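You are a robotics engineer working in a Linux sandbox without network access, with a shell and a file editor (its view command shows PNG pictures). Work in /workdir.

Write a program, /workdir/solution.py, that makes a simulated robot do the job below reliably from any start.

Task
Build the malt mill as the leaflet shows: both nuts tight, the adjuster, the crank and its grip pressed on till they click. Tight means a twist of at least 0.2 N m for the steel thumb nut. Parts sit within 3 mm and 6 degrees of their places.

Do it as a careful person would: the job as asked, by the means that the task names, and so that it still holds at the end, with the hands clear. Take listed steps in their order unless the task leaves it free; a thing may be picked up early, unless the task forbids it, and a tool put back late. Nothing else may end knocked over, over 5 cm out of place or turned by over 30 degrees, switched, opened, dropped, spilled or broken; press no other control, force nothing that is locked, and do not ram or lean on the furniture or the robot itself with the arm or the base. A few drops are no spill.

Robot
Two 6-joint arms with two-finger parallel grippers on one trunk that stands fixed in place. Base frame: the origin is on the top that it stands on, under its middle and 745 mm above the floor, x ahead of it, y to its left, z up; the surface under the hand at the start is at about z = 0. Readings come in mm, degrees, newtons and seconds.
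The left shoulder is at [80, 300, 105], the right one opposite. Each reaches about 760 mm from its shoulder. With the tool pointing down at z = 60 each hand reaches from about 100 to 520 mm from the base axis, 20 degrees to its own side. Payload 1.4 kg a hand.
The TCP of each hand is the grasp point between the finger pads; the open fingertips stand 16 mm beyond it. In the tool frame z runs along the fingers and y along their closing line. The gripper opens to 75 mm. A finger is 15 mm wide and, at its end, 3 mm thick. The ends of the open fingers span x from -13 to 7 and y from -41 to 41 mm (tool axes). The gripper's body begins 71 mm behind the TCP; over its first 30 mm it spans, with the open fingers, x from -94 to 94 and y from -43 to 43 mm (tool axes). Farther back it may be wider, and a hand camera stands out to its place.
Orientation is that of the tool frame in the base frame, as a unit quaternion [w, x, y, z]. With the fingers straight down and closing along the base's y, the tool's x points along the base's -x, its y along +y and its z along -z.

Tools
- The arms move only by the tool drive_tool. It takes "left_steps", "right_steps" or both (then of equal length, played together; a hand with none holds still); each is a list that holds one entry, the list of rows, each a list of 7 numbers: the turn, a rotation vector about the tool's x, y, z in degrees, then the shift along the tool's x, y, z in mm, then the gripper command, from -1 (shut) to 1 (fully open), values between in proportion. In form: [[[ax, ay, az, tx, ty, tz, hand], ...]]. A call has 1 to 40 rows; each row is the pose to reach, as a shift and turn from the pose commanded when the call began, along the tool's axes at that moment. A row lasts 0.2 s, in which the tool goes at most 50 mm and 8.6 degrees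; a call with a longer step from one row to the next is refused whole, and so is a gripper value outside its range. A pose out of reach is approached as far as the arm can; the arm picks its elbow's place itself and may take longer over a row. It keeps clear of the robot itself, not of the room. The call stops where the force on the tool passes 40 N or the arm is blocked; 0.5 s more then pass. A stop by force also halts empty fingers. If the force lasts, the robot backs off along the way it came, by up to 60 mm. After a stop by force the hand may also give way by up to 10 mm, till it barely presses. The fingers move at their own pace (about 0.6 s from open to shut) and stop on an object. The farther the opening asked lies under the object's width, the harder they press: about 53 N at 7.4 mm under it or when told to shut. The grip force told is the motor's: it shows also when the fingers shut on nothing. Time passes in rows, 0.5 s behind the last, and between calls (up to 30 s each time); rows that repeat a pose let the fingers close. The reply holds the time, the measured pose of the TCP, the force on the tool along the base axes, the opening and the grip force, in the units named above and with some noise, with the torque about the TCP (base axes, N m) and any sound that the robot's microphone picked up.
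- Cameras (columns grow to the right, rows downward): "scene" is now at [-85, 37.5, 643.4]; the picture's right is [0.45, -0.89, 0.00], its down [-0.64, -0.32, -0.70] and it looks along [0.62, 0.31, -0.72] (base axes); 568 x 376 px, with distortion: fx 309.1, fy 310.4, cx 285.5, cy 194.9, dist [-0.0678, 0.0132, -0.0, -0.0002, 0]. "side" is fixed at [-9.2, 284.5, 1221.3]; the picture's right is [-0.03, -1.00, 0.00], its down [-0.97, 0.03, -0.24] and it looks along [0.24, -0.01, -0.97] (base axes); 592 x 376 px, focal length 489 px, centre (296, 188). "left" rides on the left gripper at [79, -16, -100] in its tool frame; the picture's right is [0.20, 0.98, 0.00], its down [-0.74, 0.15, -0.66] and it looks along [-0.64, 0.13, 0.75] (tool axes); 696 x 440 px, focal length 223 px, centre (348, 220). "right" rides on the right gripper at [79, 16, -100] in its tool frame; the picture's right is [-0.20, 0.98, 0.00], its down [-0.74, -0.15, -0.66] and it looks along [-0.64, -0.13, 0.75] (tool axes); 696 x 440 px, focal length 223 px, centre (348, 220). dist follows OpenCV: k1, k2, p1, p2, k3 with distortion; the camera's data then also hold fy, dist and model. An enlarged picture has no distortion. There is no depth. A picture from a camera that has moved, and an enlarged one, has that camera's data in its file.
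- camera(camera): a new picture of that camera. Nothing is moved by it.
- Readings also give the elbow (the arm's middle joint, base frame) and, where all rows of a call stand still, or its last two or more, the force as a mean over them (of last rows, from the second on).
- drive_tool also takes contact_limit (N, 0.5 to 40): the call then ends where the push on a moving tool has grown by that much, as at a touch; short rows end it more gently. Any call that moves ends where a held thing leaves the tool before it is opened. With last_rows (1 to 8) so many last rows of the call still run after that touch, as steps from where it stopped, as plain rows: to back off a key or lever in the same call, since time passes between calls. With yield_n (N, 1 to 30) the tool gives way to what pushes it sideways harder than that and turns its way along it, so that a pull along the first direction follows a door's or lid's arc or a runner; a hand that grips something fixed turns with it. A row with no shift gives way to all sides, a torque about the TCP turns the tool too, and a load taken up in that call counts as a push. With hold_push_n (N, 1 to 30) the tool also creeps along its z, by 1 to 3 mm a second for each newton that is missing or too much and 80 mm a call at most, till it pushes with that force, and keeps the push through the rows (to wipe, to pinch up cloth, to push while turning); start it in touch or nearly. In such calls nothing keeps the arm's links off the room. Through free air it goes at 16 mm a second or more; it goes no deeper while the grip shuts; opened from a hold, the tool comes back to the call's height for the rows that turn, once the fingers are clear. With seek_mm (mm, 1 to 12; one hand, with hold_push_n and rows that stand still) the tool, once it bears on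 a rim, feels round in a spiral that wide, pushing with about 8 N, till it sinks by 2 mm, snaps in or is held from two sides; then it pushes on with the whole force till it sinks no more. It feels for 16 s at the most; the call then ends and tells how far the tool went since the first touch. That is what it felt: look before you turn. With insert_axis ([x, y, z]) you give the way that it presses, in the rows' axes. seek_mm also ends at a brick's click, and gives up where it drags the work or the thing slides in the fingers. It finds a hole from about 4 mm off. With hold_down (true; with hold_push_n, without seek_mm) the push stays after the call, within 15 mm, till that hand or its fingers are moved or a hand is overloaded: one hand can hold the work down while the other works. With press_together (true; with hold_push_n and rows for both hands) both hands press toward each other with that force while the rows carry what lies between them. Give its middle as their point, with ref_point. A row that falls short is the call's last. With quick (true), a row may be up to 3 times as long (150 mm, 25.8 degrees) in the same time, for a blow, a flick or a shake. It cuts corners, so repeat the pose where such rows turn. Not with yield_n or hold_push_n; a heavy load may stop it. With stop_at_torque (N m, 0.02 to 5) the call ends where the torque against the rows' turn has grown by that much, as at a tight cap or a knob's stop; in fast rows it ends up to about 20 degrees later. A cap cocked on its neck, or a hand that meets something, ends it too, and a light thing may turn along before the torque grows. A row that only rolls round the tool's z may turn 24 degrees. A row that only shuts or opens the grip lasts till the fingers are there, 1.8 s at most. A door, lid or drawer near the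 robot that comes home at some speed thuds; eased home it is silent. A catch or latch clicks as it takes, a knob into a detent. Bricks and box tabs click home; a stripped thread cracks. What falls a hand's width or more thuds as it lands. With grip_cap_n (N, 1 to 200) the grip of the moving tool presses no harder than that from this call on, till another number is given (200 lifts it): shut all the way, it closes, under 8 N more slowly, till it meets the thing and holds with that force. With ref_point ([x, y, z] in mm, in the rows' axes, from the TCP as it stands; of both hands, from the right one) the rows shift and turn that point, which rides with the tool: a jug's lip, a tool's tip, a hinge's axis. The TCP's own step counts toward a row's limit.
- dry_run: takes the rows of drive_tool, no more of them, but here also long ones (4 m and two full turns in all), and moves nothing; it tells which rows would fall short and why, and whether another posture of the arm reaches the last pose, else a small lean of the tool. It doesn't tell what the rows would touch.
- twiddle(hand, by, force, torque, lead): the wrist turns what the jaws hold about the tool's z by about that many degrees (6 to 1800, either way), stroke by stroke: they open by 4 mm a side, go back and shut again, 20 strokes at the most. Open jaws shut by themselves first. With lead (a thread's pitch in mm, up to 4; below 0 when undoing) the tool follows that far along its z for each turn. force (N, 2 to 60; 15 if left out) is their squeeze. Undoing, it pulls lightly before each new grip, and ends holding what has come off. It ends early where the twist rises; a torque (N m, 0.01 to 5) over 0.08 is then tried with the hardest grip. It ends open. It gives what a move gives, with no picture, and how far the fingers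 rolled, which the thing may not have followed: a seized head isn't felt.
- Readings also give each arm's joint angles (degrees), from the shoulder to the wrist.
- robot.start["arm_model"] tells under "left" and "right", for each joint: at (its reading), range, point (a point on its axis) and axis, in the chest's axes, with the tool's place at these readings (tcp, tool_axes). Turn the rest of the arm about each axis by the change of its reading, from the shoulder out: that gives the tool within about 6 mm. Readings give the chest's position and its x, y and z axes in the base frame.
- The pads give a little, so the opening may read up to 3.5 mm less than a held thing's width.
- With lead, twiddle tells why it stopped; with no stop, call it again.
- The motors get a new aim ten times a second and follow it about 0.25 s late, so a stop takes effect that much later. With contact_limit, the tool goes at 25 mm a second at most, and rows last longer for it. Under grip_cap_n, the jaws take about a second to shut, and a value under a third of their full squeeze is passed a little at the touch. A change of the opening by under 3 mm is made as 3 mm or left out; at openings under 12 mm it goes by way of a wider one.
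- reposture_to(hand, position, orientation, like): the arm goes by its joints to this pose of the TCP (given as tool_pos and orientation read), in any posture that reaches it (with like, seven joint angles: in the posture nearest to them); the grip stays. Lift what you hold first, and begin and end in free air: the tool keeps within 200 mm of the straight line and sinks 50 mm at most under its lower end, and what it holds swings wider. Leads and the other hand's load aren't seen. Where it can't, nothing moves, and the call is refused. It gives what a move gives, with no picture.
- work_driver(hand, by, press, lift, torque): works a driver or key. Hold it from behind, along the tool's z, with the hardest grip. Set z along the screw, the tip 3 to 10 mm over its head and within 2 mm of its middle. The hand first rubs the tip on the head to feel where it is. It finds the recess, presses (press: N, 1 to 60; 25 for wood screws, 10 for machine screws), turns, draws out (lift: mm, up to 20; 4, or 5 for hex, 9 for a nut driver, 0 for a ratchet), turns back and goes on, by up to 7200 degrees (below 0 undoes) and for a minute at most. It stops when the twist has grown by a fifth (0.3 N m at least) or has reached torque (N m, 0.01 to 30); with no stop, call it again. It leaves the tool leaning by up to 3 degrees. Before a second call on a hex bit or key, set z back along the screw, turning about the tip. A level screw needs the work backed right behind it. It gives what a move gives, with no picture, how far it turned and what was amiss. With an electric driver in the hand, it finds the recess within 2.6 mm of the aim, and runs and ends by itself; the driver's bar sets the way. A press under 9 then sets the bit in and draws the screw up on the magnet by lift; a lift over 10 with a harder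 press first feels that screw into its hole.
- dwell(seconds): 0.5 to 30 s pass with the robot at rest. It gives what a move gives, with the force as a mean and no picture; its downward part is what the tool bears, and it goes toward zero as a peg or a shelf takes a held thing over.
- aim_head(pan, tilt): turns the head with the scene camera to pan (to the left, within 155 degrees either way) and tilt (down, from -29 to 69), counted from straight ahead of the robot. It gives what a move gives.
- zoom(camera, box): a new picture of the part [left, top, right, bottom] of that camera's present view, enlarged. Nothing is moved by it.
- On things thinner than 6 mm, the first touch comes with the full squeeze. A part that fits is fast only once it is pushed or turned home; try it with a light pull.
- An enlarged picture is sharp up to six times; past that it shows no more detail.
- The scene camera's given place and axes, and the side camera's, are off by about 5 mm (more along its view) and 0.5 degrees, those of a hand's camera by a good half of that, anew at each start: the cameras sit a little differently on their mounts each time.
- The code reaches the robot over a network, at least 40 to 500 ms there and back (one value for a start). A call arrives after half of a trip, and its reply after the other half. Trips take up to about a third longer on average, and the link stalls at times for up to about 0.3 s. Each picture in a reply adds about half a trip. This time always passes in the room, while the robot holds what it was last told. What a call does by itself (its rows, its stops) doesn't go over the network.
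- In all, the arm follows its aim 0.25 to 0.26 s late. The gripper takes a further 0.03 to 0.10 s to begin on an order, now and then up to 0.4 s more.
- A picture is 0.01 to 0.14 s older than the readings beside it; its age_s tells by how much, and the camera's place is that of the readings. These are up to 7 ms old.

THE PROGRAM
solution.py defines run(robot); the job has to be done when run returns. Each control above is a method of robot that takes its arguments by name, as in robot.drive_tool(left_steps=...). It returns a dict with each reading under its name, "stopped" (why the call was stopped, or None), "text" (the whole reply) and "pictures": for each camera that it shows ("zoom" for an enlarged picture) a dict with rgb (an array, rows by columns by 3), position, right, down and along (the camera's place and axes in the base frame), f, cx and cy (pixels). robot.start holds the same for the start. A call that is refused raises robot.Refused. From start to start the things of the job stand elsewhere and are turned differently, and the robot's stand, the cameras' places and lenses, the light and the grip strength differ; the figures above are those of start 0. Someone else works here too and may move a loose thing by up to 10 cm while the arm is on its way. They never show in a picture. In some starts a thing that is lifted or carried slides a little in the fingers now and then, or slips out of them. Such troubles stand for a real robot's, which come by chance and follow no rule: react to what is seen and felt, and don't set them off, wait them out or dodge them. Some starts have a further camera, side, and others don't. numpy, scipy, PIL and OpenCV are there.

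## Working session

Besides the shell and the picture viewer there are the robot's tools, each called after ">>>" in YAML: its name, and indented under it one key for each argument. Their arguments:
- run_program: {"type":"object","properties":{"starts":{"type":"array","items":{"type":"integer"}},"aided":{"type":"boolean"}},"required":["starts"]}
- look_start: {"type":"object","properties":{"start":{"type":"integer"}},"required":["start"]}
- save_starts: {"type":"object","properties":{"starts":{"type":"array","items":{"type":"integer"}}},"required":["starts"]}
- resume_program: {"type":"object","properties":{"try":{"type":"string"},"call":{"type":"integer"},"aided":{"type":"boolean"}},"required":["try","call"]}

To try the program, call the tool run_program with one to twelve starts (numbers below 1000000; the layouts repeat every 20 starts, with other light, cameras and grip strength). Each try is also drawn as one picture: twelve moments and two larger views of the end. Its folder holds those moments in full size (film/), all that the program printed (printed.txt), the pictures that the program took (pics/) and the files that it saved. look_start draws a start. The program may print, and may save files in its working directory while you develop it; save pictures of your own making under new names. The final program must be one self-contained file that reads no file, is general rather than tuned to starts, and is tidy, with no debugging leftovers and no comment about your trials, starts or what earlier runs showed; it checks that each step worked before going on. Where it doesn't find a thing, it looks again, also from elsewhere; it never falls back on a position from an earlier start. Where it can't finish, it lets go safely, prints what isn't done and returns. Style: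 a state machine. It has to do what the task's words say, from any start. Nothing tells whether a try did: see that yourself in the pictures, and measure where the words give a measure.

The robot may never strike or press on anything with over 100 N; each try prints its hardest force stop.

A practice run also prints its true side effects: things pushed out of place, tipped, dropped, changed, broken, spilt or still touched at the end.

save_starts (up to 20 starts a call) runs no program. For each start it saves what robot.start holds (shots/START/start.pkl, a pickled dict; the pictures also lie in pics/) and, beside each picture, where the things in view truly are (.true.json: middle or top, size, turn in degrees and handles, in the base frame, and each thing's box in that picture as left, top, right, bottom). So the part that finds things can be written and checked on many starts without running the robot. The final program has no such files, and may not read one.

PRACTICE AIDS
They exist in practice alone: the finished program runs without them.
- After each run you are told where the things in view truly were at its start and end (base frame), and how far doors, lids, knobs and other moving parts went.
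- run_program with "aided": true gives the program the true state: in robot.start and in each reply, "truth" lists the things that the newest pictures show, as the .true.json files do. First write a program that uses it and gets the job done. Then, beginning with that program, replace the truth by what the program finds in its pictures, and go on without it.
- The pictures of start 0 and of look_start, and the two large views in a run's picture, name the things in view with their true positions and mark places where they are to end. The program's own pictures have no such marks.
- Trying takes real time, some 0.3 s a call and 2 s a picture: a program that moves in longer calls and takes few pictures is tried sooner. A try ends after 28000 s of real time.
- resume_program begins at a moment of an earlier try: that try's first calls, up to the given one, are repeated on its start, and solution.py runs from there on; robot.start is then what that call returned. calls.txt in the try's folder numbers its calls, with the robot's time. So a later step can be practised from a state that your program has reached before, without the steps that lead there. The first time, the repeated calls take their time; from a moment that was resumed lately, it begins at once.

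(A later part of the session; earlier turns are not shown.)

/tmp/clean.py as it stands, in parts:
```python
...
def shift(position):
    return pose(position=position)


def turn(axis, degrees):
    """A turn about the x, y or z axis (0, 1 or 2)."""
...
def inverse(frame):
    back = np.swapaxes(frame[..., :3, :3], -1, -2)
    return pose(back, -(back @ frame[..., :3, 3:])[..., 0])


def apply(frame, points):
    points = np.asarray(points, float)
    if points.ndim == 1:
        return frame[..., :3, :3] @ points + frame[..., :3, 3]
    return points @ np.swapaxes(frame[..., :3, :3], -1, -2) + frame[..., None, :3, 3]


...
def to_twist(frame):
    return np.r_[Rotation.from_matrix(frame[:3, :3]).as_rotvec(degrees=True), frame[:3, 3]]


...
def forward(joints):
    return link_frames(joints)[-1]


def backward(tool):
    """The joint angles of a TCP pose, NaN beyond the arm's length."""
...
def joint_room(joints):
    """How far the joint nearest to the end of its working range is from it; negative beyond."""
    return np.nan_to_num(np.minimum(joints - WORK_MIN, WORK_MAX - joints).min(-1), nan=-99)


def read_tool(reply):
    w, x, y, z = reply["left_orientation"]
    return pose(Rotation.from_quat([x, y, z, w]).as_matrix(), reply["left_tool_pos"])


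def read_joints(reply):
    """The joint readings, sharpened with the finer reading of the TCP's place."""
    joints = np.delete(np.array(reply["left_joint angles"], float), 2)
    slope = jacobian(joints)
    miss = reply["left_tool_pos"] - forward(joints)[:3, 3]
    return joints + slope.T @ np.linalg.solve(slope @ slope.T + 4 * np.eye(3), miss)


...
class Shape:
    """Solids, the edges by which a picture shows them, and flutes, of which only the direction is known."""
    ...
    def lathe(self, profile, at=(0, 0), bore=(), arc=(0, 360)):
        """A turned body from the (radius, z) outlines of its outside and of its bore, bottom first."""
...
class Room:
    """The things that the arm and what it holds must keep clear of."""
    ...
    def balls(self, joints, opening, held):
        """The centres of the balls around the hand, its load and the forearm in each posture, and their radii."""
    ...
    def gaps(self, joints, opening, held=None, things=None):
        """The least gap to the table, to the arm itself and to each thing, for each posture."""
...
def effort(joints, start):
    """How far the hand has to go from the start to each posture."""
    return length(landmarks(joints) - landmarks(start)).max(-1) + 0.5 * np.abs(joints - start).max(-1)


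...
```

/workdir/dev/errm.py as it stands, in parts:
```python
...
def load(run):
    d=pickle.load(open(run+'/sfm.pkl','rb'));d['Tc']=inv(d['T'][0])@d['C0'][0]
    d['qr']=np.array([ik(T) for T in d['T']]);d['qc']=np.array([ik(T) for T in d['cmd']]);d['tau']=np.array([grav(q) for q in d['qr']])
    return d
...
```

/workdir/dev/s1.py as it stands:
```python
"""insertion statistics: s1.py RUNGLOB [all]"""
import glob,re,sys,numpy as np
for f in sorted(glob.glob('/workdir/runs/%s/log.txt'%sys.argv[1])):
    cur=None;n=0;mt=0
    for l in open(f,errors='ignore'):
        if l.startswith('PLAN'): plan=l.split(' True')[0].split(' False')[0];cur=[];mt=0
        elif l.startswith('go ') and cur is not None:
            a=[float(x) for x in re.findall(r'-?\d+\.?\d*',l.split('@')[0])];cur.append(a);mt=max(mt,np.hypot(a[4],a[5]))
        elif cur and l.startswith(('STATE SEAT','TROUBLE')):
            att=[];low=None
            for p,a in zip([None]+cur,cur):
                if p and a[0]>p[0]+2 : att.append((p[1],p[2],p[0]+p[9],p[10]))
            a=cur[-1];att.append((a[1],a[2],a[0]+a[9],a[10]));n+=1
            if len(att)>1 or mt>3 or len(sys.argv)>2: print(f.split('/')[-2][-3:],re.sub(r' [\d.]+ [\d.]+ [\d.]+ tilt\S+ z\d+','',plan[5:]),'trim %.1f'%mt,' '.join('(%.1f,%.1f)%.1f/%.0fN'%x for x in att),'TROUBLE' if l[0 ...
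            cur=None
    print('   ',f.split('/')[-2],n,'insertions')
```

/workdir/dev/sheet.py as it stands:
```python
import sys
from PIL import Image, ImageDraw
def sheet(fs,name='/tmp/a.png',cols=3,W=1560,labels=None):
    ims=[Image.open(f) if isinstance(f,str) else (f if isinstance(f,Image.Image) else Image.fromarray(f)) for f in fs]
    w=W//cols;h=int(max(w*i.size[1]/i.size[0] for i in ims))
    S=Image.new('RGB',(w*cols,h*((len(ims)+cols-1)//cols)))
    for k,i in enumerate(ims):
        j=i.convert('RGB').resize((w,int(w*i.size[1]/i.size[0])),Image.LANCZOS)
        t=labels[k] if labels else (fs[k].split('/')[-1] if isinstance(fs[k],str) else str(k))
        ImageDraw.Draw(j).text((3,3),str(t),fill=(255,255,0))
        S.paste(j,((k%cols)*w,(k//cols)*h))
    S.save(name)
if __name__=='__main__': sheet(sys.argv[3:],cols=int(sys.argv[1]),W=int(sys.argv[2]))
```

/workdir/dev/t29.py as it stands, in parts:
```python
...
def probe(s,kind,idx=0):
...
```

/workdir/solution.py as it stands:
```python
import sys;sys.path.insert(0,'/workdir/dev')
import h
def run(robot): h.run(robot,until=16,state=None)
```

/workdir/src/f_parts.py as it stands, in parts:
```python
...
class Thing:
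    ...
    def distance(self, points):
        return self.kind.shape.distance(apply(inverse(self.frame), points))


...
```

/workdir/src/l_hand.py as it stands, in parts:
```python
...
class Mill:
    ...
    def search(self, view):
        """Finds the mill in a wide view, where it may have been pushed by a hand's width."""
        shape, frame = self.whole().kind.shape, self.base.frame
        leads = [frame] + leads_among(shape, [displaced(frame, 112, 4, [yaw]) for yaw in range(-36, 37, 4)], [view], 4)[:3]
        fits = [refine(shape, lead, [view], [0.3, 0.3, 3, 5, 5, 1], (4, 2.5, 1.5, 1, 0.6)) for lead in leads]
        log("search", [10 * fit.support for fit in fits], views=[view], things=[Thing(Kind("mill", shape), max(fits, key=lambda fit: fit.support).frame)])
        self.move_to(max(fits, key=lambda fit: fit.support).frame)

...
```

```bash
cd /workdir; for g in '026*' '030*' '032*'; do python dev/s1.py "$g" all | grep roller | cut -c1-250; done; grep -H -A0 TROUBLE runs/0{26,30,32}_*/log.txt | grep -v -E "start43[12]" | cut -c6-170
```

```text
100 2 long roller tilt-60/-149 z84 trim 2.7 (0.0,0.0)-0.3/-4N TROUBLE
301 2 long roller tilt59/-30 z95 trim 0.5 (0.0,0.0)0.2/-3N 
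301 3 short roller tilt49/78 z97 trim 0.7 (0.0,0.0)-0.1/-2N 
302 2 long roller tilt-60/-137 z87 trim 1.9 (0.0,0.0)15.0/-2N (0.0,0.0)1.4/-4N 
302 3 short roller tilt49/78 z95 trim 1.2 (0.0,0.0)-0.3/-2N 
304 2 long roller tilt-60/-138 z87 trim 0.4 (0.0,0.0)0.0/-3N 
304 3 short roller tilt50/78 z95 trim 1.0 (0.0,0.0)0.2/-2N 
305 2 long roller tilt-60/-149 z87 trim 0.3 (0.0,0.0)0.1/-3N 
305 3 short roller tilt-79/150 z138 trim 1.2 (0.0,0.0)12.6/-2N (0.0,0.0)0.2/-3N 
306 2 long roller tilt-70/-137 z137 trim 2.4 (0.0,0.0)0.2/-1N 
306 3 short roller tilt-29/-101 z112 trim 2.0 (0.0,0.0)-0.1/-1N 
307 2 long roller tilt-80/-137 z138 trim 3.8 (0.0,0.0)1.0/-4N 
307 3 short roller tilt49/79 z97 trim 0.1 (0.0,0.0)-0.4/-3N 
308 2 long roller tilt-70/-137 z139 trim 1.6 (0.0,0.0)14.7/-0N (0.0,0.0)0.8/-4N 
308 3 short roller tilt50/78 z97 trim 1.1 (0.0,0.0)-0.6/-3N 
312 2 long roller tilt60/-30 z95 trim 1.8 (0.0,0.0)1.0/-1N 
312 3 short roller tilt50/77 z97 trim 0.3 (0.0,0.0)-0.2/-2N 
425 2 long roller tilt-59/-149 z84 trim 0.9 (0.0,0.0)0.3/-4N 
425 3 short roller tilt49/78 z97 trim 0.4 (0.0,0.0)0.7/-3N 
428 2 long roller tilt-69/-137 z139 trim 2.5 (0.0,0.0)1.0/-3N 
428 3 short roller tilt49/77 z97 trim 1.0 (0.0,0.0)0.4/-2N 
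431 2 long roller tilt39/58 z92 trim 0.3 (0.0,0.0)0.7/-3N 
431 3 short roller tilt59/46 z142 trim 1.9 (0.0,0.0)13.1/-2N (0.0,0.0)13.0/0N (0.0,0.0)11.1/-4N (1.0,0.8)12.9/-2N (-1.0,-0.8)12.8/-2N (-0.8,1.0)12.8/-0N (0.8,-1.0)12.7/-2N (2.1,1.6)9.9/-4N 
434 2 long roller tilt-60/-137 z87 trim 1.3 (0.0,0.0)0.0/-4N 
434 3 short roller tilt10/78 z112 trim 1.7 (0.0,0.0)0.0/-1N 
435 2 long roller tilt50/-77 z87 trim 1.7 (0.0,0.0)0.3/-2N 
435 3 short roller tilt59/42 z142 trim 2.3 (0.0,0.0)1.0/-1N 
436 2 long roller tilt-50/-150 z91 trim 1.8 (0.0,0.0)0.6/-2N 
436 3 short roller tilt49/77 z97 trim 0.1 (0.0,0.0)-0.1/-2N 
437 2 long roller tilt-60/-150 z84 trim 0.1 (0.0,0.0)0.3/-2N 
437 3 short roller tilt-50/-149 z142 trim 1.2 (0.0,0.0)0.5/-1N 
026_start100/log.txt:TROUBLE 0 SURVEY Trouble('a short roller is not to be found')  @93

026_start100/log.txt:TROUBLE 3 INSPECT Trouble('the short roller is gone from its place')  @291

026_start100/log.txt:TROUBLE 3 INSPECT Trouble('the short roller is gone from its place')  @328

026_start100/log.txt:TROUBLE 3 SURVEY Trouble('a short roller is not to be found')  @402

026_start100/log.txt:TROUBLE 3 INSPECT Trouble('the short roller is gone from its place')  @461

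026_start100/log.txt:TROUBLE 3 SURVEY Trouble('a short roller is not to be found')  @534

026_start100/log.txt:TROUBLE 8 GRASP Trouble('no way to grasp the end plate')  @873

026_start100/log.txt:TROUBLE 8 GRASP Trouble('the fingers do not get around the crank')  @893

026_start100/log.txt:TROUBLE 8 GRASP Trouble('no way to grasp the end plate')  @931

026_start100/log.txt:TROUBLE 8 GRASP Trouble('no way to grasp the end plate')  @984

026_start100/log.txt:TROUBLE 8 GRASP Trouble('no way to grasp the end plate')  @995

026_start100/log.txt:TROUBLE 8 GRASP Trouble('no way to grasp the end plate')  @1006

026_start100/log.txt:TROUBLE 8 GRASP Trouble('no way to grasp the end plate')  @1064

026_start100/log.txt:TROUBLE 8 GRASP Trouble('no way to grasp the end plate')  @1075

026_start100/log.txt:TROUBLE 8 GRASP Trouble('no way to grasp the end plate')  @1086

026_start103/log.txt:TROUBLE 3 GRASP Trouble('the fingers do not get around the short roller')  @203

026_start103/log.txt:TROUBLE 7 GRASP Trouble('no way to grasp the tube')  @402

026_start103/log.txt:TROUBLE 7 INSPECT Trouble('the tube is gone from its place')  @413

026_start103/log.txt:TROUBLE 7 INSPECT Trouble('the tube is gone from its place')  @492

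026_start109/log.txt:TROUBLE 5 INSERT Trouble('the ring does not go in')  @435

026_start113/log.txt:TROUBLE 0 SURVEY Trouble('a short roller is not to be found')  @79

026_start113/log.txt:TROUBLE 0 INSERT Trouble('the bush does not go in')  @218

026_start113/log.txt:TROUBLE 11 GRASP Trouble('the nut is not where it was')  @791

026_start113/log.txt:TROUBLE 12 GRASP Trouble('the nut is not where it was')  @1014

026_start113/log.txt:TROUBLE 14 PUT_DOWN Trouble('the part cannot be left there as it is held')  @1307

026_start113/log.txt:TROUBLE 14 GRASP Trouble('the crank is not where it was')  @1330

026_start113/log.txt:TROUBLE 15 GRASP Trouble('the fingers do not hold the part')  @1505

026_start113/log.txt:TROUBLE 15 INSPECT Trouble('the grip is gone from its place')  @1516

026_start113/log.txt:TROUBLE 15 SURVEY Trouble('a grip is not to be found')  @1600

026_start113/log.txt:TROUBLE 15 INSPECT Trouble('the grip is gone from its place')  @1653

030_start302/log.txt:TROUBLE 15 INSERT Trouble('the grip does not go in')  @1153

030_start302/log.txt:TROUBLE 15 INSERT Trouble('the seat of the grip is not where it was')  @1191

030_start304/log.txt:TROUBLE 14 GRASP Trouble('stopped in row 6 (left hand): the held thing left the tool; the commanded pose is now the measured one')  @990

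030_start304/log.txt:TROUBLE 15 GRASP Trouble('the grip is not where it was')  @1180

030_start304/log.txt:TROUBLE 15 SURVEY Trouble('no grip is to be found')  @1400

030_start304/log.txt:TROUBLE 15 SURVEY Trouble('no grip is to be found')  @1562

030_start304/log.txt:TROUBLE 15 SURVEY Trouble('no grip is to be found')  @1724

030_start305/log.txt:TROUBLE 3 GRASP Trouble('the short roller is not to be seen between the fingers')  @266

030_start305/log.txt:TROUBLE 3 RECOVER Trouble('stopped in row 5 (left hand): the held thing left the tool; the commanded pose is now the measured one')  @267

030_start305/log.txt:TROUBLE 3 PUT_DOWN Trouble('the short roller is not to be seen between the fingers')  @319

030_start305/log.txt:TROUBLE 3 RECOVER Trouble('stopped in row 30 (left hand): the held thing left the tool; the commanded pose is now the measured one')  @321

030_start305/log.txt:TROUBLE 5 INSPECT Trouble('the ring is gone from its place')  @439

030_start305/log.txt:TROUBLE 5 GRASP Trouble('no way to grasp the ring')  @471

030_start305/log.txt:TROUBLE 5 INSPECT Trouble('the ring is gone from its place')  @508

030_start305/log.txt:TROUBLE 5 GRASP Trouble('no way to grasp the ring')  @586

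030_start305/log.txt:TROUBLE 5 INSPECT Trouble('the ring is gone from its place')  @597

030_start305/log.txt:TROUBLE 5 INSPECT Trouble('the ring is gone from its place')  @620

030_start305/log.txt:TROUBLE 5 INSPECT Trouble('the ring is gone from its place')  @646

030_start305/log.txt:TROUBLE 5 INSPECT Trouble('the ring is gone from its place')  @668

030_start305/log.txt:TROUBLE 5 INSPECT Trouble('the ring is gone from its place')  @810

030_start307/log.txt:TROUBLE 9 GRASP Trouble('the bush is not where it was')  @524

030_start307/log.txt:TROUBLE 9 INSPECT Trouble('the bush is gone from its place')  @535

030_start307/log.txt:TROUBLE 15 PRESS Trouble('the grip is not where it was')  @1244

030_start308/log.txt:TROUBLE 14 SURVEY Trouble('no crank is to be found')  @1279

030_start308/log.txt:TROUBLE 14 SURVEY Trouble('no crank is to be found')  @1406

030_start308/log.txt:TROUBLE 14 SURVEY Trouble('no crank is to be found')  @1534

030_start308/log.txt:TROUBLE 14 SURVEY Trouble('no crank is to be found')  @1656

030_start308/log.txt:TROUBLE 14 INSPECT Trouble('the crank is gone from its place')  @1692

030_start308/log.txt:TROUBLE 14 SURVEY Trouble('no crank is to be found')  @1820

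030_start308/log.txt:TROUBLE 14 SURVEY Trouble('no crank is to be found')  @1942

030_start308/log.txt:TROUBLE 14 SURVEY Trouble('no crank is to be found')  @2066

030_start308/log.txt:TROUBLE 14 SURVEY Trouble('no crank is to be found')  @2219

030_start312/log.txt:TROUBLE 0 GRASP Trouble('no way to grasp the bush')  @106

030_start312/log.txt:TROUBLE 1 GRASP Trouble('no way to grasp the bush')  @153

030_start312/log.txt:TROUBLE 2 INSERT Trouble('the part cannot be left there as it is held')  @224

030_start312/log.txt:TROUBLE 10 GRASP Trouble('no way to grasp the bush')  @579

030_start312/log.txt:TROUBLE 10 GRASP Trouble('no way to grasp the bush')  @590

030_start312/log.txt:TROUBLE 10 GRASP Trouble('no way to grasp the bush')  @601

030_start312/log.txt:TROUBLE 10 INSPECT Trouble('the bush is gone from its place')  @660

030_start312/log.txt:TROUBLE 10 GRASP Trouble('no way to grasp the bush')  @691

030_start312/log.txt:TROUBLE 10 GRASP Trouble('no way to grasp the bush')  @702

030_start312/log.txt:TROUBLE 10 SURVEY Trouble('no place to look from')  @721

030_start312/log.txt:TROUBLE 10 GRASP Trouble('no way to grasp the bush')  @732

030_start312/log.txt:TROUBLE 10 GRASP Trouble('no way to grasp the bush')  @743

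032_start425/log.txt:TROUBLE 13 INSERT Trouble('stopped in row 25 (left hand): the held thing left the tool; the commanded pose is now the measured one')  @995

032_start425/log.txt:TROUBLE 13 INSPECT Trouble('the adjuster is gone from its place')  @1023

032_start425/log.txt:TROUBLE 15 PUT_DOWN Trouble('stopped in row 31 (left hand): the held thing left the tool; the commanded pose is now the measured one')  @1221

032_start425/log.txt:TROUBLE 15 GRASP Trouble('the grip is not where it was')  @1253

032_start425/log.txt:TROUBLE 15 INSPECT Trouble('the grip is gone from its place')  @1266

032_start428/log.txt:TROUBLE 14 INSPECT Trouble('the crank is gone from its place')  @1138






















032_start434/log.txt:TROUBLE 3 INSERT Trouble('stopped in row 7 (left hand): the held thing left the tool; the commanded pose is now the measured one')  @261

032_start434/log.txt:TROUBLE 14 PUT_DOWN Trouble('stopped in row 12 (left hand): the held thing left the tool; the commanded pose is now the measured one')  @1017

032_start435/log.txt:TROUBLE 15 SURVEY Trouble('no grip is to be found')  @1309

032_start435/log.txt:TROUBLE 15 SURVEY Trouble('stopped in row 9 (left hand): the arm was blocked; the commanded pose is now the measured one')  @1430

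032_start435/log.txt:TROUBLE 15 SURVEY Trouble('no grip is to be found')  @1495

032_start435/log.txt:TROUBLE 15 SURVEY Trouble('no grip is to be found')  @1663

032_start435/log.txt:TROUBLE 15 REGAIN Trouble('the crank is not to be seen on its shaft')  @1671

032_start435/log.txt:TROUBLE 15 SURVEY Trouble('no grip is to be found')  @1841

032_start435/log.txt:TROUBLE 15 REGAIN Trouble('the crank is not to be seen on its shaft')  @1849

032_start435/log.txt:TROUBLE 15 REGAIN Trouble('the crank is not to be seen on its shaft')  @1857

032_start435/log.txt:TROUBLE 15 REGAIN Trouble('the crank is not to be seen on its shaft')  @1865
```

```bash
cd /workdir; for d in runs/032_*; do echo $d $(grep -o 'cpu=[0-9]*' $d/log.txt | cut -d= -f2 | paste -sd+ | bc) $(grep STATE $d/log.txt | tail -1) $(stat -c %y $d/states/$(ls -tr $d/states | head -1) | cut -c12-19) $(stat -c %y $d/log.txt | cut -c12-19) $(ls $d/pics | wc -l); done; du -sh runs; df -h . | tail -1; tail -5 runs/032_start436/calls.txt | cut -c1-200; ls runs/032_start436
```

```text
runs/032_start425 STATE DONE t=3098 cpu=0 @1340 15:14:40 16:50:14 802
runs/032_start428 STATE DONE t=2903 cpu=0 @1370 15:14:56 16:48:48 812
runs/032_start431 STATE DONE t=2647 cpu=0 @1144 15:14:57 16:18:51 872
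runs/032_start432 STATE DONE t=562 cpu=0 @291 15:14:26 15:30:51 286
runs/032_start434 STATE DONE t=2655 cpu=0 @1179 15:14:47 16:38:05 706
runs/032_start435 STATE DONE t=3819 cpu=0 @1869 15:14:44 17:08:17 1392
runs/032_start436 STATE DONE t=2169 cpu=0 @1204 15:14:28 16:26:44 670
runs/032_start437 STATE DONE t=2561 cpu=0 @1203 15:14:36 16:37:21 692
15G	runs
/dev/vda        252G   16G   66G  20% /
1200 2162.0 s zoom
1201 2163.2 s reposture_to
1202 2165.0 s drive_tool
1203 2169.0 s drive_tool
1204 2169.1 s zoom
calls.txt
film
film.png
log.txt
ov
pics
printed.txt
solution.py
states
still.txt
survey1.pklbash: bc: command not found
bash: bc: command not found
bash: bc: command not found
bash: bc: command not found
bash: bc: command not found
bash: bc: command not found
bash: bc: command not found
bash: bc: command not found
```

```bash
cd /workdir; grep -h ROBOT runs/0{26,30,32}_*/log.txt | sed -E 's/@[0-9]+//; s/[0-9]+(\.[0-9]+)?/N/g' | cut -c1-230 | sort | uniq -c | sort -rn | head -40; cat src/c_calib.py
```

```text
    306 ROBOT drive_tool stops so far: N 
     43 ROBOT drive_tool heard: snap 
     29 ROBOT drive_tool left hand out of reach, approached as far as the arm can: row N (row N: joint N at its end (N is at the shoulder); short by N mm and N degrees) / stops so far: N 
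     16 ROBOT drive_tool left hand out of reach, approached as far as the arm can: row N (row N: the arm would meet the robot's body; short by N mm and N degrees) / stops so far: N 
     10 ROBOT dwell stops so far: N 
      9 ROBOT drive_tool left hand out of reach, approached as far as the arm can: row N (row N: joint N, N at its end (N is at the shoulder); short by N mm and N degrees) / stops so far: N 
      7 ROBOT drive_tool left hand out of reach, approached as far as the arm can: row N (row N: the arm would meet the robot's body; short by N mm and N degrees) 
      7 ROBOT drive_tool left hand out of reach, approached as far as the arm can: row N (row N: the arm can't take that pose from this posture; short by N mm and N degrees) / stops so far: N 
      6 ROBOT reposture_to stops so far: N 
      6 ROBOT drive_tool stopped in row N (left hand): the held thing left the tool; the commanded pose is now the measured one 
      5 ROBOT drive_tool left hand out of reach, approached as far as the arm can: row N (row N: the arm is stretched; short by N mm and N degrees) / stops so far: N 
      2 ROBOT drive_tool left hand out of reach, approached as far as the arm can: row N (row N: the arm can't take that pose from this posture; short by N mm and N degrees) 
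      2 ROBOT drive_tool left hand out of reach, approached as far as the arm can: row N (row N: joint N at its end (N is at the shoulder); short by N mm and N degrees) 
      1 ROBOT drive_tool the left upper arm leant on something, up to N N / stops so far: N / stopped in row N (left hand): the arm was blocked; the commanded pose is now the measured one 
      1 ROBOT drive_tool stops so far: N / stopped in row N (left hand): the arm was blocked; the commanded pose is now the measured one 
      1 ROBOT drive_tool stops so far: N / stopped in row N (left hand): the arm was blocked (arm near the robot's body); the commanded pose is now the measured one 
      1 ROBOT drive_tool heard: thud / stopped in row N (left hand): the held thing left the tool; the commanded pose is now the measured one 
      1 ROBOT drive_tool heard: thud 


# ---------------------------------------------------------------- where the hand and its camera truly are

CAMERA_MOUNT = pose(Rotation.from_matrix([[0.202, -0.739, -0.643], [0.979, 0.152, 0.133], [0, -0.656, 0.755]])
                    .as_matrix(), [78.7, -16.3, -100.1])
ASIDE, DEEP = np.array([[0.8, 0, 0.6], [-0.6, 0, 0.8]])  # across and along the camera's sight between the fingers
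FOCAL, PICTURE = 223.1, np.array([696, 440])
BACKLASH = np.array([0.1, 0, 0, 0, 0, 0])
MOTOR_GIVE = np.degrees(1 / np.array([80, 80, 80, 10, 10, 10]))  # degrees for each N m, which the readings show

# What the readings miss, joint by joint: an offset, a give under torque, a play and an error of scale.
USUAL_ERRORS = np.array([[0, 0, 0, 0, 0, 0], [0, 0.03, 0.015, 0.28, 0.6, 0.6], [0, 0.17, 0, 0.05, 0.15, 0], [0] * 6])
ERROR_SPREAD = np.array([[0, 2, 2, 2.5, 2, 3], [0, 0.015, 0.02, 0.08, 0.3, 0], [0, 0.1, 0, 0.1, 0.2, 0],
                         [0.3, 0.2, 0.2, 0.2, 0.3, 0.15]])
PLAY_TORQUE = np.array([0.25, 0.25, 0.25, 0.05, 0.05, 0.05])
HOME = np.array([0.0, 10, 80, 65, 90, 0])


@dataclass
class Stance:
    """What the true pose of the hand follows from: the joint readings and the torques on the joints."""
    joints: np.ndarray
    torques: np.ndarray


@dataclass
class Calibration:
    """The errors of the joints, the place of the camera on the hand and that of the arm on the table."""
    errors: np.ndarray = field(default_factory=USUAL_ERRORS.copy)
    mount: np.ndarray = field(default_factory=CAMERA_MOUNT.copy)
    foot: np.ndarray = field(default_factory=lambda: np.eye(4))

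    SPREAD = np.r_[ERROR_SPREAD.ravel(), 0.3, 0.3, 0.3, 2.5, 2.5, 5, 0.7, 1, 4]

    @classmethod
    def from_deviations(cls, deviations):
        errors, mount, foot = np.split(deviations * cls.SPREAD, [24, 30])
        return cls(USUAL_ERRORS + errors.reshape(4, 6), CAMERA_MOUNT @ from_twist(mount),
                   from_twist([*foot[:2], 0, 0, 0, foot[2]]))

    def error(self, joints, torques):
        offset, give, play, scale = self.errors
        return offset + give * torques + play * np.tanh(torques / PLAY_TORQUE) + scale * np.radians(joints - HOME)

    def joints(self, stance):
        return stance.joints + self.error(stance.joints, stance.torques)

    def tool(self, joints):
        return self.foot @ forward(joints)

    def solve(self, tool):
        return backward(inverse(self.foot) @ tool)

    def command(self, joints, load):
        """What the motors must be told so that the joints truly stand there and bear the load."""
        reading = joints - self.errors[0]
        own, outer = joint_torques(reading, load)
        return joints - self.error(reading, own + outer) - MOTOR_GIVE * outer
```

```bash
cd /workdir; for d in runs/032_*; do echo $d $(grep -o 'cpu=[0-9]*' $d/log.txt | cut -d= -f2 | awk '{s+=$1} END {print s}'); done; grep -H "out of reach" runs/0{26,30,32}_*/log.txt | sed -E 's/ROBOT drive_tool left hand out of reach, approached as far as the arm can//; s/ \/ stops so far: [0-9]+//; s/\(1 is at the shoulder\)//' | cut -c6-190
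```

```text
runs/032_start425 490
runs/032_start428 522
runs/032_start431 478
runs/032_start432 322
runs/032_start434 428
runs/032_start435 803
runs/032_start436 368
runs/032_start437 402
032_start431/log.txt:: row 2 (row 2: the arm would meet the robot's body; short by 4.0 mm and 0.0 degrees) @1006
032_start431/log.txt:: row 1 (row 1: the arm would meet the robot's body; short by 10.0 mm and 1.0 degrees) @1007
032_start431/log.txt:: row 1 (row 1: the arm would meet the robot's body; short by 9.0 mm and 1.0 degrees) @1008
032_start431/log.txt:: row 1 (row 1: the arm would meet the robot's body; short by 10.0 mm and 1.0 degrees) @1009
032_start431/log.txt:: row 1 (row 1: the arm would meet the robot's body; short by 10.0 mm and 1.0 degrees) @1012
032_start431/log.txt:: row 1 (row 1: the arm would meet the robot's body; short by 9.0 mm and 1.0 degrees) @1013
032_start431/log.txt:: row 1 (row 1: the arm would meet the robot's body; short by 9.0 mm and 1.0 degrees) @1014
032_start431/log.txt:: row 2 (row 2: joint 4 at its end ; short by 7.0 mm and 1.0 degrees) @1016
032_start431/log.txt:: row 1 (row 1: joint 4 at its end ; short by 4.0 mm and 0.0 degrees) @1017
032_start431/log.txt:: row 8 (row 8: the arm can't take that pose from this posture; short by 14.0 mm and 2.0 degrees) @1027
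032_start431/log.txt:: row 3 (row 3: the arm can't take that pose from this posture; short by 9.0 mm and 1.0 degrees) @1031
032_start431/log.txt:: row 4 (row 4: the arm would meet the robot's body; short by 5.0 mm and 0.0 degrees) @1103
032_start431/log.txt:: row 1 (row 1: the arm would meet the robot's body; short by 5.0 mm and 1.0 degrees) @1104
032_start431/log.txt:: row 1 (row 1: the arm would meet the robot's body; short by 5.0 mm and 1.0 degrees) @1105
032_start431/log.txt:: row 1 (row 1: the arm would meet the robot's body; short by 5.0 mm and 1.0 degrees) @1106
032_start431/log.txt:: row 1 (row 1: the arm would meet the robot's body; short by 5.0 mm and 1.0 degrees) @1109
032_start431/log.txt:: row 1 (row 1: the arm would meet the robot's body; short by 5.0 mm and 1.0 degrees) @1110
032_start431/log.txt:: row 1 (row 1: the arm would meet the robot's body; short by 4.0 mm and 1.0 degrees) @1111
032_start431/log.txt:: row 2 (row 2: the arm would meet the robot's body; short by 3.0 mm and 1.0 degrees) @1134
032_start432/log.txt:: row 19 (row 19: the arm would meet the robot's body; short by 9.0 mm and 7.0 degrees) @119
032_start432/log.txt:: row 1 (row 1: the arm would meet the robot's body; short by 4.0 mm and 0.0 degrees) @121
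032_start432/log.txt:: row 1 (row 1: the arm would meet the robot's body; short by 15.0 mm and 7.0 degrees) @122
032_start432/log.txt:: row 1 (row 1: the arm would meet the robot's body; short by 14.0 mm and 7.0 degrees) @123
032_start432/log.txt:: row 1 (row 1: the arm would meet the robot's body; short by 14.0 mm and 7.0 degrees) @124
032_start432/log.txt:: row 1 (row 1: the arm would meet the robot's body; short by 3.0 mm and 0.0 degrees) @126
032_start432/log.txt:: row 1 (row 1: the arm would meet the robot's body; short by 16.0 mm and 5.0 degrees) @127
032_start432/log.txt:: row 1 (row 1: the arm would meet the robot's body; short by 13.0 mm and 6.0 degrees) @128
032_start432/log.txt:: row 5 (row 5: joint 4 at its end ; short by 6.0 mm and 0.0 degrees) @137
032_start432/log.txt:: row 3 (row 3: joint 4 at its end ; short by 14.0 mm and 4.0 degrees) @138
032_start432/log.txt:: row 17 (row 17: the arm can't take that pose from this posture; short by 4.0 mm and 2.0 degrees) @142
032_start432/log.txt:: row 2 (row 2: joint 4 at its end ; short by 7.0 mm and 0.0 degrees) @143
032_start432/log.txt:: row 2 (row 2: joint 4 at its end ; short by 5.0 mm and 1.0 degrees) @144
032_start432/log.txt:: row 2 (row 2: the arm can't take that pose from this posture; short by 7.0 mm and 3.0 degrees) @146
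032_start432/log.txt:: row 2 (row 2: joint 4, 6 at its end ; short by 5.0 mm and 1.0 degrees) @149
032_start432/log.txt:: row 2 (row 2: the arm can't take that pose from this posture; short by 7.0 mm and 1.0 degrees) @151
032_start432/log.txt:: row 2 (row 2: the arm can't take that pose from this posture; short by 8.0 mm and 1.0 degrees) @153
032_start432/log.txt:: row 1 (row 1: the arm can't take that pose from this posture; short by 4.0 mm and 0.0 degrees) @155
032_start432/log.txt:: row 4 (row 4: joint 4 at its end ; short by 21.0 mm and 2.0 degrees) @159
032_start432/log.txt:: row 2 (row 2: joint 4 at its end ; short by 9.0 mm and 1.0 degrees) @161
032_start432/log.txt:: row 7 (row 7: joint 4 at its end ; short by 8.0 mm and 3.0 degrees) @163
032_start432/log.txt:: row 1 (row 1: joint 4 at its end ; short by 4.0 mm and 0.0 degrees) @165
032_start432/log.txt:: row 2 (row 2: joint 4 at its end ; short by 8.0 mm and 0.0 degrees) @167
032_start432/log.txt:: row 1 (row 1: joint 4 at its end ; short by 4.0 mm and 1.0 degrees) @169
032_start432/log.txt:: row 4 (row 4: joint 4 at its end ; short by 10.0 mm and 1.0 degrees) @171
032_start432/log.txt:: row 13 (row 13: joint 6 at its end ; short by 7.0 mm and 6.0 degrees) @173
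032_start432/log.txt:: row 7 (row 7: joint 6 at its end ; short by 10.0 mm and 3.0 degrees) @181
032_start432/log.txt:: row 4 (row 4: joint 6 at its end ; short by 22.0 mm and 3.0 degrees) @183
032_start432/log.txt:: row 5 (row 5: joint 4 at its end ; short by 22.0 mm and 3.0 degrees) @185
032_start432/log.txt:: row 5 (row 5: joint 4 at its end ; short by 12.0 mm and 1.0 degrees) @189
032_start432/log.txt:: row 7 (row 7: joint 4 at its end ; short by 35.0 mm and 6.0 degrees) @201
032_start432/log.txt:: row 6 (row 6: joint 6 at its end ; short by 31.0 mm and 6.0 degrees) @206
032_start432/log.txt:: row 8 (row 8: joint 6 at its end ; short by 11.0 mm and 3.0 degrees) @208
032_start432/log.txt:: row 7 (row 7: the arm can't take that pose from this posture; short by 6.0 mm and 1.0 degrees) @223
032_start432/log.txt:: row 8 (row 8: joint 5, 6 at its end ; short by 6.0 mm and 1.0 degrees) @226
032_start432/log.txt:: row 4 (row 4: joint 5, 6 at its end ; short by 19.0 mm and 3.0 degrees) @228
032_start432/log.txt:: row 2 (row 2: joint 5, 6 at its end ; short by 6.0 mm and 4.0 degrees) @231
032_start432/log.txt:: row 9 (row 9: joint 6 at its end ; short by 7.0 mm and 1.0 degrees) @233
032_start432/log.txt:: row 9 (row 9: joint 4, 5 at its end ; short by 5.0 mm and 1.0 degrees) @236
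032_start432/log.txt:: row 4 (row 4: joint 4, 5 at its end ; short by 20.0 mm and 5.0 degrees) @238
032_start432/log.txt:: row 12 (row 12: the arm can't take that pose from this posture; short by 10.0 mm and 3.0 degrees) @244
032_start432/log.txt:: row 3 (row 3: joint 5 at its end ; short by 14.0 mm and 3.0 degrees) @246
032_start432/log.txt:: row 3 (row 3: joint 5 at its end ; short by 9.0 mm and 1.0 degrees) @248
032_start432/log.txt:: row 1 (row 1: joint 5 at its end ; short by 4.0 mm and 0.0 degrees) @250
032_start432/log.txt:: row 2 (row 2: joint 5 at its end ; short by 4.0 mm and 1.0 degrees) @252
032_start432/log.txt:: row 4 (row 4: joint 4, 5 at its end ; short by 13.0 mm and 1.0 degrees) @254
032_start432/log.txt:: row 2 (row 2: joint 4, 5 at its end ; short by 5.0 mm and 2.0 degrees) @256
032_start432/log.txt:: row 7 (row 7: the arm is stretched; short by 26.0 mm and 2.0 degrees) @258
032_start432/log.txt:: row 4 (row 4: the arm is stretched; short by 9.0 mm and 2.0 degrees) @260
032_start432/log.txt:: row 2 (row 2: the arm is stretched; short by 8.0 mm and 0.0 degrees) @262
032_start432/log.txt:: row 2 (row 2: the arm is stretched; short by 8.0 mm and 1.0 degrees) @264
032_start432/log.txt:: row 33 (row 33: joint 6 at its end ; short by 3.0 mm and 4.0 degrees) @268
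032_start432/log.txt:: row 5 (row 5: joint 6 at its end ; short by 27.0 mm and 3.0 degrees) @272
032_start432/log.txt:: row 2 (row 2: joint 6 at its end ; short by 8.0 mm and 1.0 degrees) @274
032_start432/log.txt:: row 12 (row 12: the arm is stretched; short by 6.0 mm and 6.0 degrees) @276
032_start432/log.txt:: row 7 (row 7: joint 6 at its end ; short by 13.0 mm and 1.0 degrees) @279
032_start432/log.txt:: row 1 (row 1: joint 6 at its end ; short by 4.0 mm and 0.0 degrees) @281
032_start432/log.txt:: row 10 (row 10: joint 1, 4 at its end ; short by 10.0 mm and 3.0 degrees) @290
```

```bash
cd /workdir
cat > dev/b1.py <<'E'
"""probe the robot's own self-collision check with dry_run"""
from lib import *
def run(robot,N=450):
    st=int(os.getcwd().split('start')[-1]);rng=np.random.default_rng(st);room=Room();room.calibration.errors[:]=0
    q0=read_joints(robot.start);T0=read_tool(robot.start);out=[]
    def self_gap(q,o): return room.gaps(q,o,things=[])[:,1:].min(1)
    pool=[]
    while len(pool)<N:
        n=20000;r=rng.uniform(40,230,n);a=np.radians(rng.uniform(-70,70,n))
        pos=np.c_[60+r*np.cos(a),300+r*np.sin(a),rng.uniform(5,200,n)*(rng.random(n)<.4)+rng.uniform(8,30,n)]
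        T=shift(pos)@turn(2,rng.uniform(0,360,n))@turn(1,180+rng.uniform(-80,80,n))@turn(0,rng.normal(0,20,n))
        q=backward(T);q=q[joint_room(q)>1];g=room.gaps(q,32,things=[]);q=q[(g[:,0]>0)&(g[:,1:].min(1)<2)&(g[:,1:].min(1)>-15)];pool+=list(q)
    for q in pool[:N]:
        o=rng.choice([0,32,42]);c=q+rng.normal(0,1,(300,6))*[2,6,6,10,10,15];c=c[joint_room(c)>1];g=room.gaps(c,o,things=[]);c=c[(g[:,1:].min(1)>30)&(g[:,0]>0)]
        if not len(c): continue
        f=c[effort(c,q).argmin()];path=np.r_[np.linspace(q0,f,13)[1:],np.linspace(f,q,29)[1:]]
        rows=[[*to_twist(inverse(T0)@forward(p)).tolist(),2*o/75-1] for p in path]
        try: t=robot.dry_run(left_steps=[rows])['text']
        except robot.Refused as e: t='REFUSED %s'%e
        out.append((path,o,t))
        if len(out)<6: print(t[:700])
    pickle.dump(out,open('probe.pkl','wb'))
E
printf "import sys;sys.path.insert(0,'/workdir/dev')\nfrom b1 import run\n" > solution.py
```

```text
(no output)
```

>>> run_program:
  starts: [12,0]

```text
start 12: the program ran to its end; ended at 61 s after 450 calls; force stops 0; side effects: none; picture: runs/033_start12/film.png
truly, at the start (base frame, mm): bronze bush middle [359.0, 666.0, 20.0], turned -1.0 degrees; bronze bush middle [189.0, 632.0, 20.0], turned -1.0 degrees; bronze bush middle [372.0, 446.0, 20.0], turned -122.0 degrees; long drive roller middle [458.0, 634.0, 28.0], turned 35.0 degrees; short idler roller middle [459.0, 579.0, 28.0], turned -146.0 degrees; white thrust ring middle [196.0, 572.0, 17.0], turned -31.0 degrees; black spacer tube middle [420.0, 150.0, 59.0], turned -90.0 degrees; white thrust ring middle [274.0, 727.0, 5.0], turned 49.0 degrees; black spacer tube middle [420.0, 80.0, 59.0], turned -90.0 degrees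; red end plate middle [410.0, 320.0, 27.0], turned -90.0 degrees; steel thumb nut middle [257.0, 82.0, 20.0], turned -114.0 degrees; steel thumb nut middle [271.0, 32.0, 20.0], turned -25.0 degrees; yellow gap adjuster middle [283.0, 176.0, 20.0], turned 31.0 degrees; green crank middle [320.0, 80.0, 46.0], turned 90.0 degrees; wooden crank grip middle [86.0, 66.0, 11.0], turned -17.0 degrees; gypsum pot middle [410.0, -225.0, 12.0], turned -90.0 degrees
truly, at the end (base frame, mm): bronze bush middle [359.0, 666.0, 20.0], turned -1.0 degrees; bronze bush middle [189.0, 632.0, 20.0], turned -1.0 degrees; bronze bush middle [372.0, 446.0, 20.0], turned -122.0 degrees; long drive roller middle [458.0, 634.0, 28.0], turned 35.0 degrees; short idler roller middle [459.0, 579.0, 28.0], turned -146.0 degrees; white thrust ring middle [196.0, 572.0, 17.0], turned -31.0 degrees; black spacer tube middle [420.0, 150.0, 59.0], turned -90.0 degrees; white thrust ring middle [274.0, 727.0, 5.0], turned 49.0 degrees; black spacer tube middle [420.0, 80.0, 59.0], turned -90.0 degrees; red end plate middle [410.0, 320.0, 27.0], turned -90.0 degrees; steel thumb nut middle [257.0, 82.0, 20.0], turned -114.0 degrees; steel thumb nut middle [271.0, 32.0, 20.0], turned -25.0 degrees; yellow gap adjuster middle [283.0, 176.0, 20.0], turned 31.0 degrees; green crank middle [320.0, 80.0, 46.0], turned 90.0 degrees; wooden crank grip middle [86.0, 66.0, 11.0], turned -17.0 degrees; gypsum pot middle [410.0, -225.0, 12.0], turned -90.0 degrees
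left hand would fall short: row 38, 39, 40 (row 38: the arm would meet the robot's body; short by 3.0 mm and 1.0 degrees; no clear posture reaches the last pose from here; it does with the tool turned by [1.0, 14.0, 4.0] degrees about the base axes)
left hand would fall short: row 24, 25, 26, 27, 28, 29, 30, 31, 32, 33, 34, 35, 36, 37, 38, 39, 40 (row 24: the arm would meet the robot's body; short by 3.0 mm and 0.0 degrees; no clear posture reaches the last pose from here)
left hand would fall short: row 26, 27, 28, 29, 30, 31, 32, 33, 34, 35, 36, 37, 38, 39, 40 (row 26: the arm would meet the robot's body; short by 3.0 mm and 0.0 degrees; no clear posture reaches the last pose from here; it does with the tool turned by [-3.0, 28.0, 11.0] degrees about the base axes)
every row is in reach
left hand would fall short: row 23, 24, 25, 26, 27, 28, 29, 30, 31, 32, 33, 34, 35, 36, 37, 38, 39, 40 (row 23: the arm would meet the robot's body; short by 4.0 mm and 1.0 degrees; no clear posture reaches the last pose from here; it does with the tool turned by [3.0, 30.0, 1.0] degrees about the base axes)

start 0: the program ran to its end; ended at 104 s after 450 calls; force stops 0; side effects: none; picture: runs/033_start0/film.png
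truly, at the start (base frame, mm): bronze bush middle [223.0, 427.0, 20.0], turned -158.0 degrees; bronze bush middle [282.0, 721.0, 8.0], turned 109.0 degrees; bronze bush middle [157.0, 257.0, 8.0], turned -17.0 degrees; bronze bush middle [346.0, 723.0, 8.0], turned 170.0 degrees; long drive roller middle [510.0, 682.0, 28.0], turned 155.0 degrees; short idler roller middle [441.0, 705.0, 66.0], turned -70.0 degrees; white thrust ring middle [212.0, 591.0, 17.0], turned -49.0 degrees; black spacer tube middle [470.0, 150.0, 59.0], turned -90.0 degrees; white thrust ring middle [394.0, 576.0, 17.0], turned -33.0 degrees; black spacer tube middle [470.0, 80.0, 59.0], turned -90.0 degrees; red end plate middle [460.0, 320.0, 27.0], turned -90.0 degrees; steel thumb nut middle [315.0, 142.0, 20.0], turned -142.0 degrees; steel thumb nut middle [416.0, 3.0, 20.0], turned 116.0 degrees; yellow gap adjuster middle [280.0, 96.0, 20.0], turned -120.0 degrees; green crank middle [385.0, 152.0, 23.0], turned 121.0 degrees; wooden crank grip middle [210.0, 152.0, 23.0], turned -42.0 degrees
truly, at the end (base frame, mm): bronze bush middle [223.0, 427.0, 20.0], turned -158.0 degrees; bronze bush middle [282.0, 721.0, 8.0], turned 109.0 degrees; bronze bush middle [157.0, 257.0, 8.0], turned -17.0 degrees; bronze bush middle [346.0, 723.0, 8.0], turned 170.0 degrees; long drive roller middle [510.0, 682.0, 28.0], turned 155.0 degrees; short idler roller middle [441.0, 705.0, 66.0], turned -70.0 degrees; white thrust ring middle [212.0, 591.0, 17.0], turned -49.0 degrees; black spacer tube middle [470.0, 150.0, 59.0], turned -90.0 degrees; white thrust ring middle [394.0, 576.0, 17.0], turned -33.0 degrees; black spacer tube middle [470.0, 80.0, 59.0], turned -90.0 degrees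; red end plate middle [460.0, 320.0, 27.0], turned -90.0 degrees; steel thumb nut middle [315.0, 142.0, 20.0], turned -142.0 degrees; steel thumb nut middle [416.0, 3.0, 20.0], turned 116.0 degrees; yellow gap adjuster middle [280.0, 96.0, 20.0], turned -120.0 degrees; green crank middle [385.0, 152.0, 23.0], turned 121.0 degrees; wooden crank grip middle [210.0, 152.0, 23.0], turned -42.0 degrees
left hand would fall short: row 12, 13, 14, 15, 16, 17, 18, 19, 20, 21, 22, 23, 24, 25, 26, 27, 28, 29, 30, 31, 32, 33, 34, 35, 36, 37, 38, 39, 40 (row 12: the arm would meet the robot's body; short by 4.0 mm and 1.0 degrees; no clear posture reaches the last pose from here)
left hand would fall short: row 37, 38, 39, 40 (row 37: the arm would meet the robot's body; short by 2.0 mm and 3.0 degrees; no clear posture reaches the last pose from here; it does with the tool turned by [-15.0, 0.0, 2.0] degrees about the base axes)
every row is in reach
left hand would fall short: row 15, 16, 17, 18, 19, 20, 21, 22, 23, 24, 25, 26, 27, 28, 29, 30, 31, 32, 33, 34, 35, 36, 37, 38, 39, 40 (row 15: the arm would meet the robot's body; short by 4.0 mm and 1.0 degrees; no clear posture reaches the last pose from here)
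left hand would fall short: row 18, 19, 20, 21, 22, 23, 24, 25, 26, 27, 28, 29, 30, 31, 32, 33, 34, 35, 36, 37, 38, 39, 40 (row 18: the arm would meet the robot's body; short by 3.0 mm and 0.0 degrees; no clear posture reaches the last pose from here; it does with the tool turned by [2.0, 24.0, 18.0] degrees about the base axes)
```

```bash
cd /workdir/dev; cat > b2.py <<'E'
from lib import *
room=Room();room.calibration.errors[:]=0
B=[];F=[]
for s in (0,12):
    for path,o,t in pickle.load(open(f'../runs/033_start{s}/probe.pkl','rb')):
        m=re.search(r'\(row (\d+): ([^;]*);',t)
        if not m:
            if 'every row' in t: F.append((path[-1],o))
            continue
        k=int(m[1])-1
        if 'body' in m[2] and k>12: B.append((path[k],o,path[k-1],path[max(k-4,0)]))
print(len(B),len(F))
pickle.dump((B,F),open('/tmp/bf.pkl','wb'))
def parts(q,o):
    c,r,sh=room.balls(q[None],o,None);c=c[0];nf=len(FINGER_BALLS)
    lab=['finger']*(2*nf)+['plate']*30+['cyl','cyl','box','motor','cam']+['stalk']*6+['wrist']*3+['fore']*5
    n=len(c)-5
    a=COLUMN.distance(c[:n]-ARM_FOOT)-r[:n];b=UPPER_LINK.distance(apply(inverse(sh[0]@turn(0,90)),c[:n]))-r[:n]
    if a.min()<b.min(): i=a.argmin();return 'col',lab[i],a[i],c[i]-ARM_FOOT
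    i=b.argmin();return 'upper',lab[i],b[i],apply(inverse(sh[0]),c[i])
from collections import defaultdict
D=defaultdict(list)
for q,o,_,_ in B:
    a,b,g,p=parts(q,o);D[a,b].append([g,*p])
for k,v in sorted(D.items()):
    v=np.array(v);print(k,len(v),np.quantile(v[:,0],[0,.1,.5,.9,1]),'at',np.quantile(v[:,3],[0,.5,1]))
print('free')
D=defaultdict(list)
for q,o in F:
    a,b,g,p=parts(q,o);D[a,b].append([g,*p])
for k,v in sorted(D.items()):
    v=np.array(v);print(k,len(v),np.quantile(v[:,0],[0,.1,.5,.9,1]),'at',np.quantile(v[:,3],[0,.5,1]))
E
python b2.py
```

```text
612 159
('col', 'cam') 12 [-6.21 -3.1   3.16 31.73 34.64] at [-80.4  -49.8  -42.72]
('col', 'finger') 30 [-3.67 -2.49 18.36 29.14 37.39] at [-100.5   -84.67  -49.23]
('col', 'plate') 2 [19.55 19.81 20.85 21.89 22.15] at [-64.47 -58.93 -53.38]
('upper', 'cam') 253 [-14.95  -7.43   1.31  22.01  31.88] at [-82.68  52.8  129.14]
('upper', 'finger') 125 [-2.9  10.03 21.72 29.23 33.22] at [-44.69 -19.08  24.31]
('upper', 'motor') 5 [-4.08 -4.07  2.49  6.91  9.42] at [-22.13 -17.18  -8.78]
('upper', 'plate') 168 [-10.16   5.77  19.97  31.08  39.54] at [-64.76 -27.02  50.71]
('upper', 'stalk') 17 [-12.59  -9.15  -3.62  19.02  24.17] at [-22.76  -4.62  32.9 ]
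free
('col', 'cam') 4 [-2.76 -2.64 -0.76  1.65  1.99] at [-76.08 -61.14 -57.29]
('col', 'finger') 1 [-1.65 -1.65 -1.65 -1.65 -1.65] at [-99.28 -99.28 -99.28]
('upper', 'box') 1 [-3.21 -3.21 -3.21 -3.21 -3.21] at [-31.52 -31.52 -31.52]
('upper', 'cam') 142 [-14.61  -9.83  -3.89   1.04   1.96] at [-51.8   25.07 130.43]
('upper', 'finger') 1 [-4.72 -4.72 -4.72 -4.72 -4.72] at [16.72 16.72 16.72]
('upper', 'motor') 1 [1.88 1.88 1.88 1.88 1.88] at [-24.04 -24.04 -24.04]
('upper', 'plate') 6 [-9.83 -7.57 -2.82  1.09  1.59] at [-41.42 -22.82 -10.99]
('upper', 'stalk') 3 [-3.98 -3.54 -1.8  -1.09 -0.92] at [-31.9    3.05   6.15]
```

```bash
cd /workdir/dev; cat > b3.py <<'E'
from lib import *
room=Room();room.calibration.errors[:]=0
B,F=pickle.load(open('/tmp/bf.pkl','rb'))
BODY={'plate':Shape().box((0,0,-102),(72,200,6)),'col':Shape().lathe([(38,-105),(38,0)])}
UP_={'link':Shape().box((0, UPPER_ARM / 2, 0), (54, UPPER_ARM, 76)),'sh':Shape().lathe([(33,-46),(33,46)]),'elb':Shape().lathe([(40, -46), (40, 46)], (0, UPPER_ARM))}
nf=len(FINGER_BALLS)
lab=np.array((['tip' if z>-12 else 'finger' for z in FINGER_BALLS[:,2]])*2+['plate']*30+['cyl','cyl','box','motor','cam']+['stalk']*6+['wrist']*3)
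G=sorted(set(lab));names=[(a,b) for a in [*BODY,*UP_] for b in G]
def pairs(q,o):
    c,r,sh=room.balls(q[None],o,None);c=c[0,:-5];r=r[:-5]
    d=[s.distance(c-ARM_FOOT)-r for s in BODY.values()]+[s.distance(apply(inverse(sh[0]@turn(0,90)),c))-r for s in UP_.values()]
    return [x[lab==g].min() for x in d for g in G]
if __name__=='__main__':
    XB=np.array([pairs(q,o) for q,o,_,_ in B]);XF=np.array([pairs(q,o) for q,o in F]+[pairs(q,o) for _,o,q,_ in B])
    th=np.quantile(XF,.003,axis=0)
    m=XB-th;k=m.argmin(1)
    for i,n in enumerate(names):
        if (k==i).sum() or th[i]<40: print(n,'%.1f'%th[i],(k==i).sum(),np.quantile(m[k==i,i],[.1,.5,.9,1]) if (k==i).any() else '')
    print(np.quantile(m.min(1),[.1,.5,.9,.97,1]))
E
python b3.py
```

```text
('plate', np.str_('box')) 40.0 1 [-0.7 -0.7 -0.7 -0.7]
('plate', np.str_('cam')) 11.8 3 [-12.28  -3.27   6.57   9.03]
('plate', np.str_('cyl')) 59.6 1 [-1.76 -1.76 -1.76 -1.76]
('plate', np.str_('finger')) 21.4 3 [-1.56 -0.78  5.56  7.14]
('plate', np.str_('plate')) 31.2 4 [-17.03  -0.02   9.64   9.9 ]
('plate', np.str_('stalk')) 34.1 3 [5.95 9.67 9.89 9.94]
('plate', np.str_('tip')) -1.3 7 [-1.24  2.74  6.58  8.91]
('plate', np.str_('wrist')) 71.6 1 [-18.83 -18.83 -18.83 -18.83]
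('col', np.str_('box')) 31.8 0 
('col', np.str_('cam')) -2.1 5 [ 0.77  4.39  8.6  10.18]
('col', np.str_('cyl')) 23.6 3 [-1.41  1.31  5.66  6.75]
('col', np.str_('finger')) 15.9 7 [-4.81  1.95  6.24  8.27]
('col', np.str_('motor')) 21.2 3 [-9.35 -7.53  1.97  4.35]
('col', np.str_('plate')) 14.5 8 [-0.13  5.3  10.61 11.38]
('col', np.str_('stalk')) 19.8 9 [-3.3   3.34  4.83  6.02]
('col', np.str_('tip')) 7.6 5 [-5.67  2.86  5.33  6.39]
('col', np.str_('wrist')) 72.7 1 [-1.98 -1.98 -1.98 -1.98]
('link', np.str_('box')) 27.0 0 
('link', np.str_('cam')) -12.8 22 [4.09 6.08 8.41 9.95]
('link', np.str_('cyl')) 9.6 0 
('link', np.str_('finger')) 3.8 1 [-5.23 -5.23 -5.23 -5.23]
('link', np.str_('motor')) 9.9 1 [0.41 0.41 0.41 0.41]
('link', np.str_('plate')) 7.0 8 [-3.    2.11  4.42  7.94]
('link', np.str_('stalk')) -3.6 8 [-4.17  1.62  6.94  7.24]
('link', np.str_('tip')) 21.0 4 [-3.75 -1.59 -0.83 -0.5 ]
('sh', np.str_('box')) 17.9 3 [-0.85  7.12 10.48 11.32]
('sh', np.str_('cam')) -14.2 16 [ 3.31  8.07 10.06 11.8 ]
('sh', np.str_('cyl')) 0.7 2 [-6.4  -5.19 -3.99 -3.69]
('sh', np.str_('finger')) -3.5 0 
('sh', np.str_('motor')) 2.5 0 
('sh', np.str_('plate')) -8.8 2 [6.04 7.54 9.04 9.41]
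('sh', np.str_('stalk')) -8.1 14 [0.12 2.88 5.   5.69]
('sh', np.str_('tip')) 6.1 2 [-7.99 -4.91 -1.82 -1.05]
('elb', np.str_('box')) 191.9 6 [-1.82  0.23  2.15  3.41]
('elb', np.str_('cam')) 78.6 1 [-3.87 -3.87 -3.87 -3.87]
('elb', np.str_('plate')) 168.3 4 [-0.44  0.62  1.36  1.49]
('elb', np.str_('tip')) 217.9 2 [-6.82 -3.98 -1.14 -0.43]
('elb', np.str_('wrist')) 217.8 452 [ 2.54  8.34 11.46 12.56]
[ 0.74  7.07 11.28 12.25 12.56]
```

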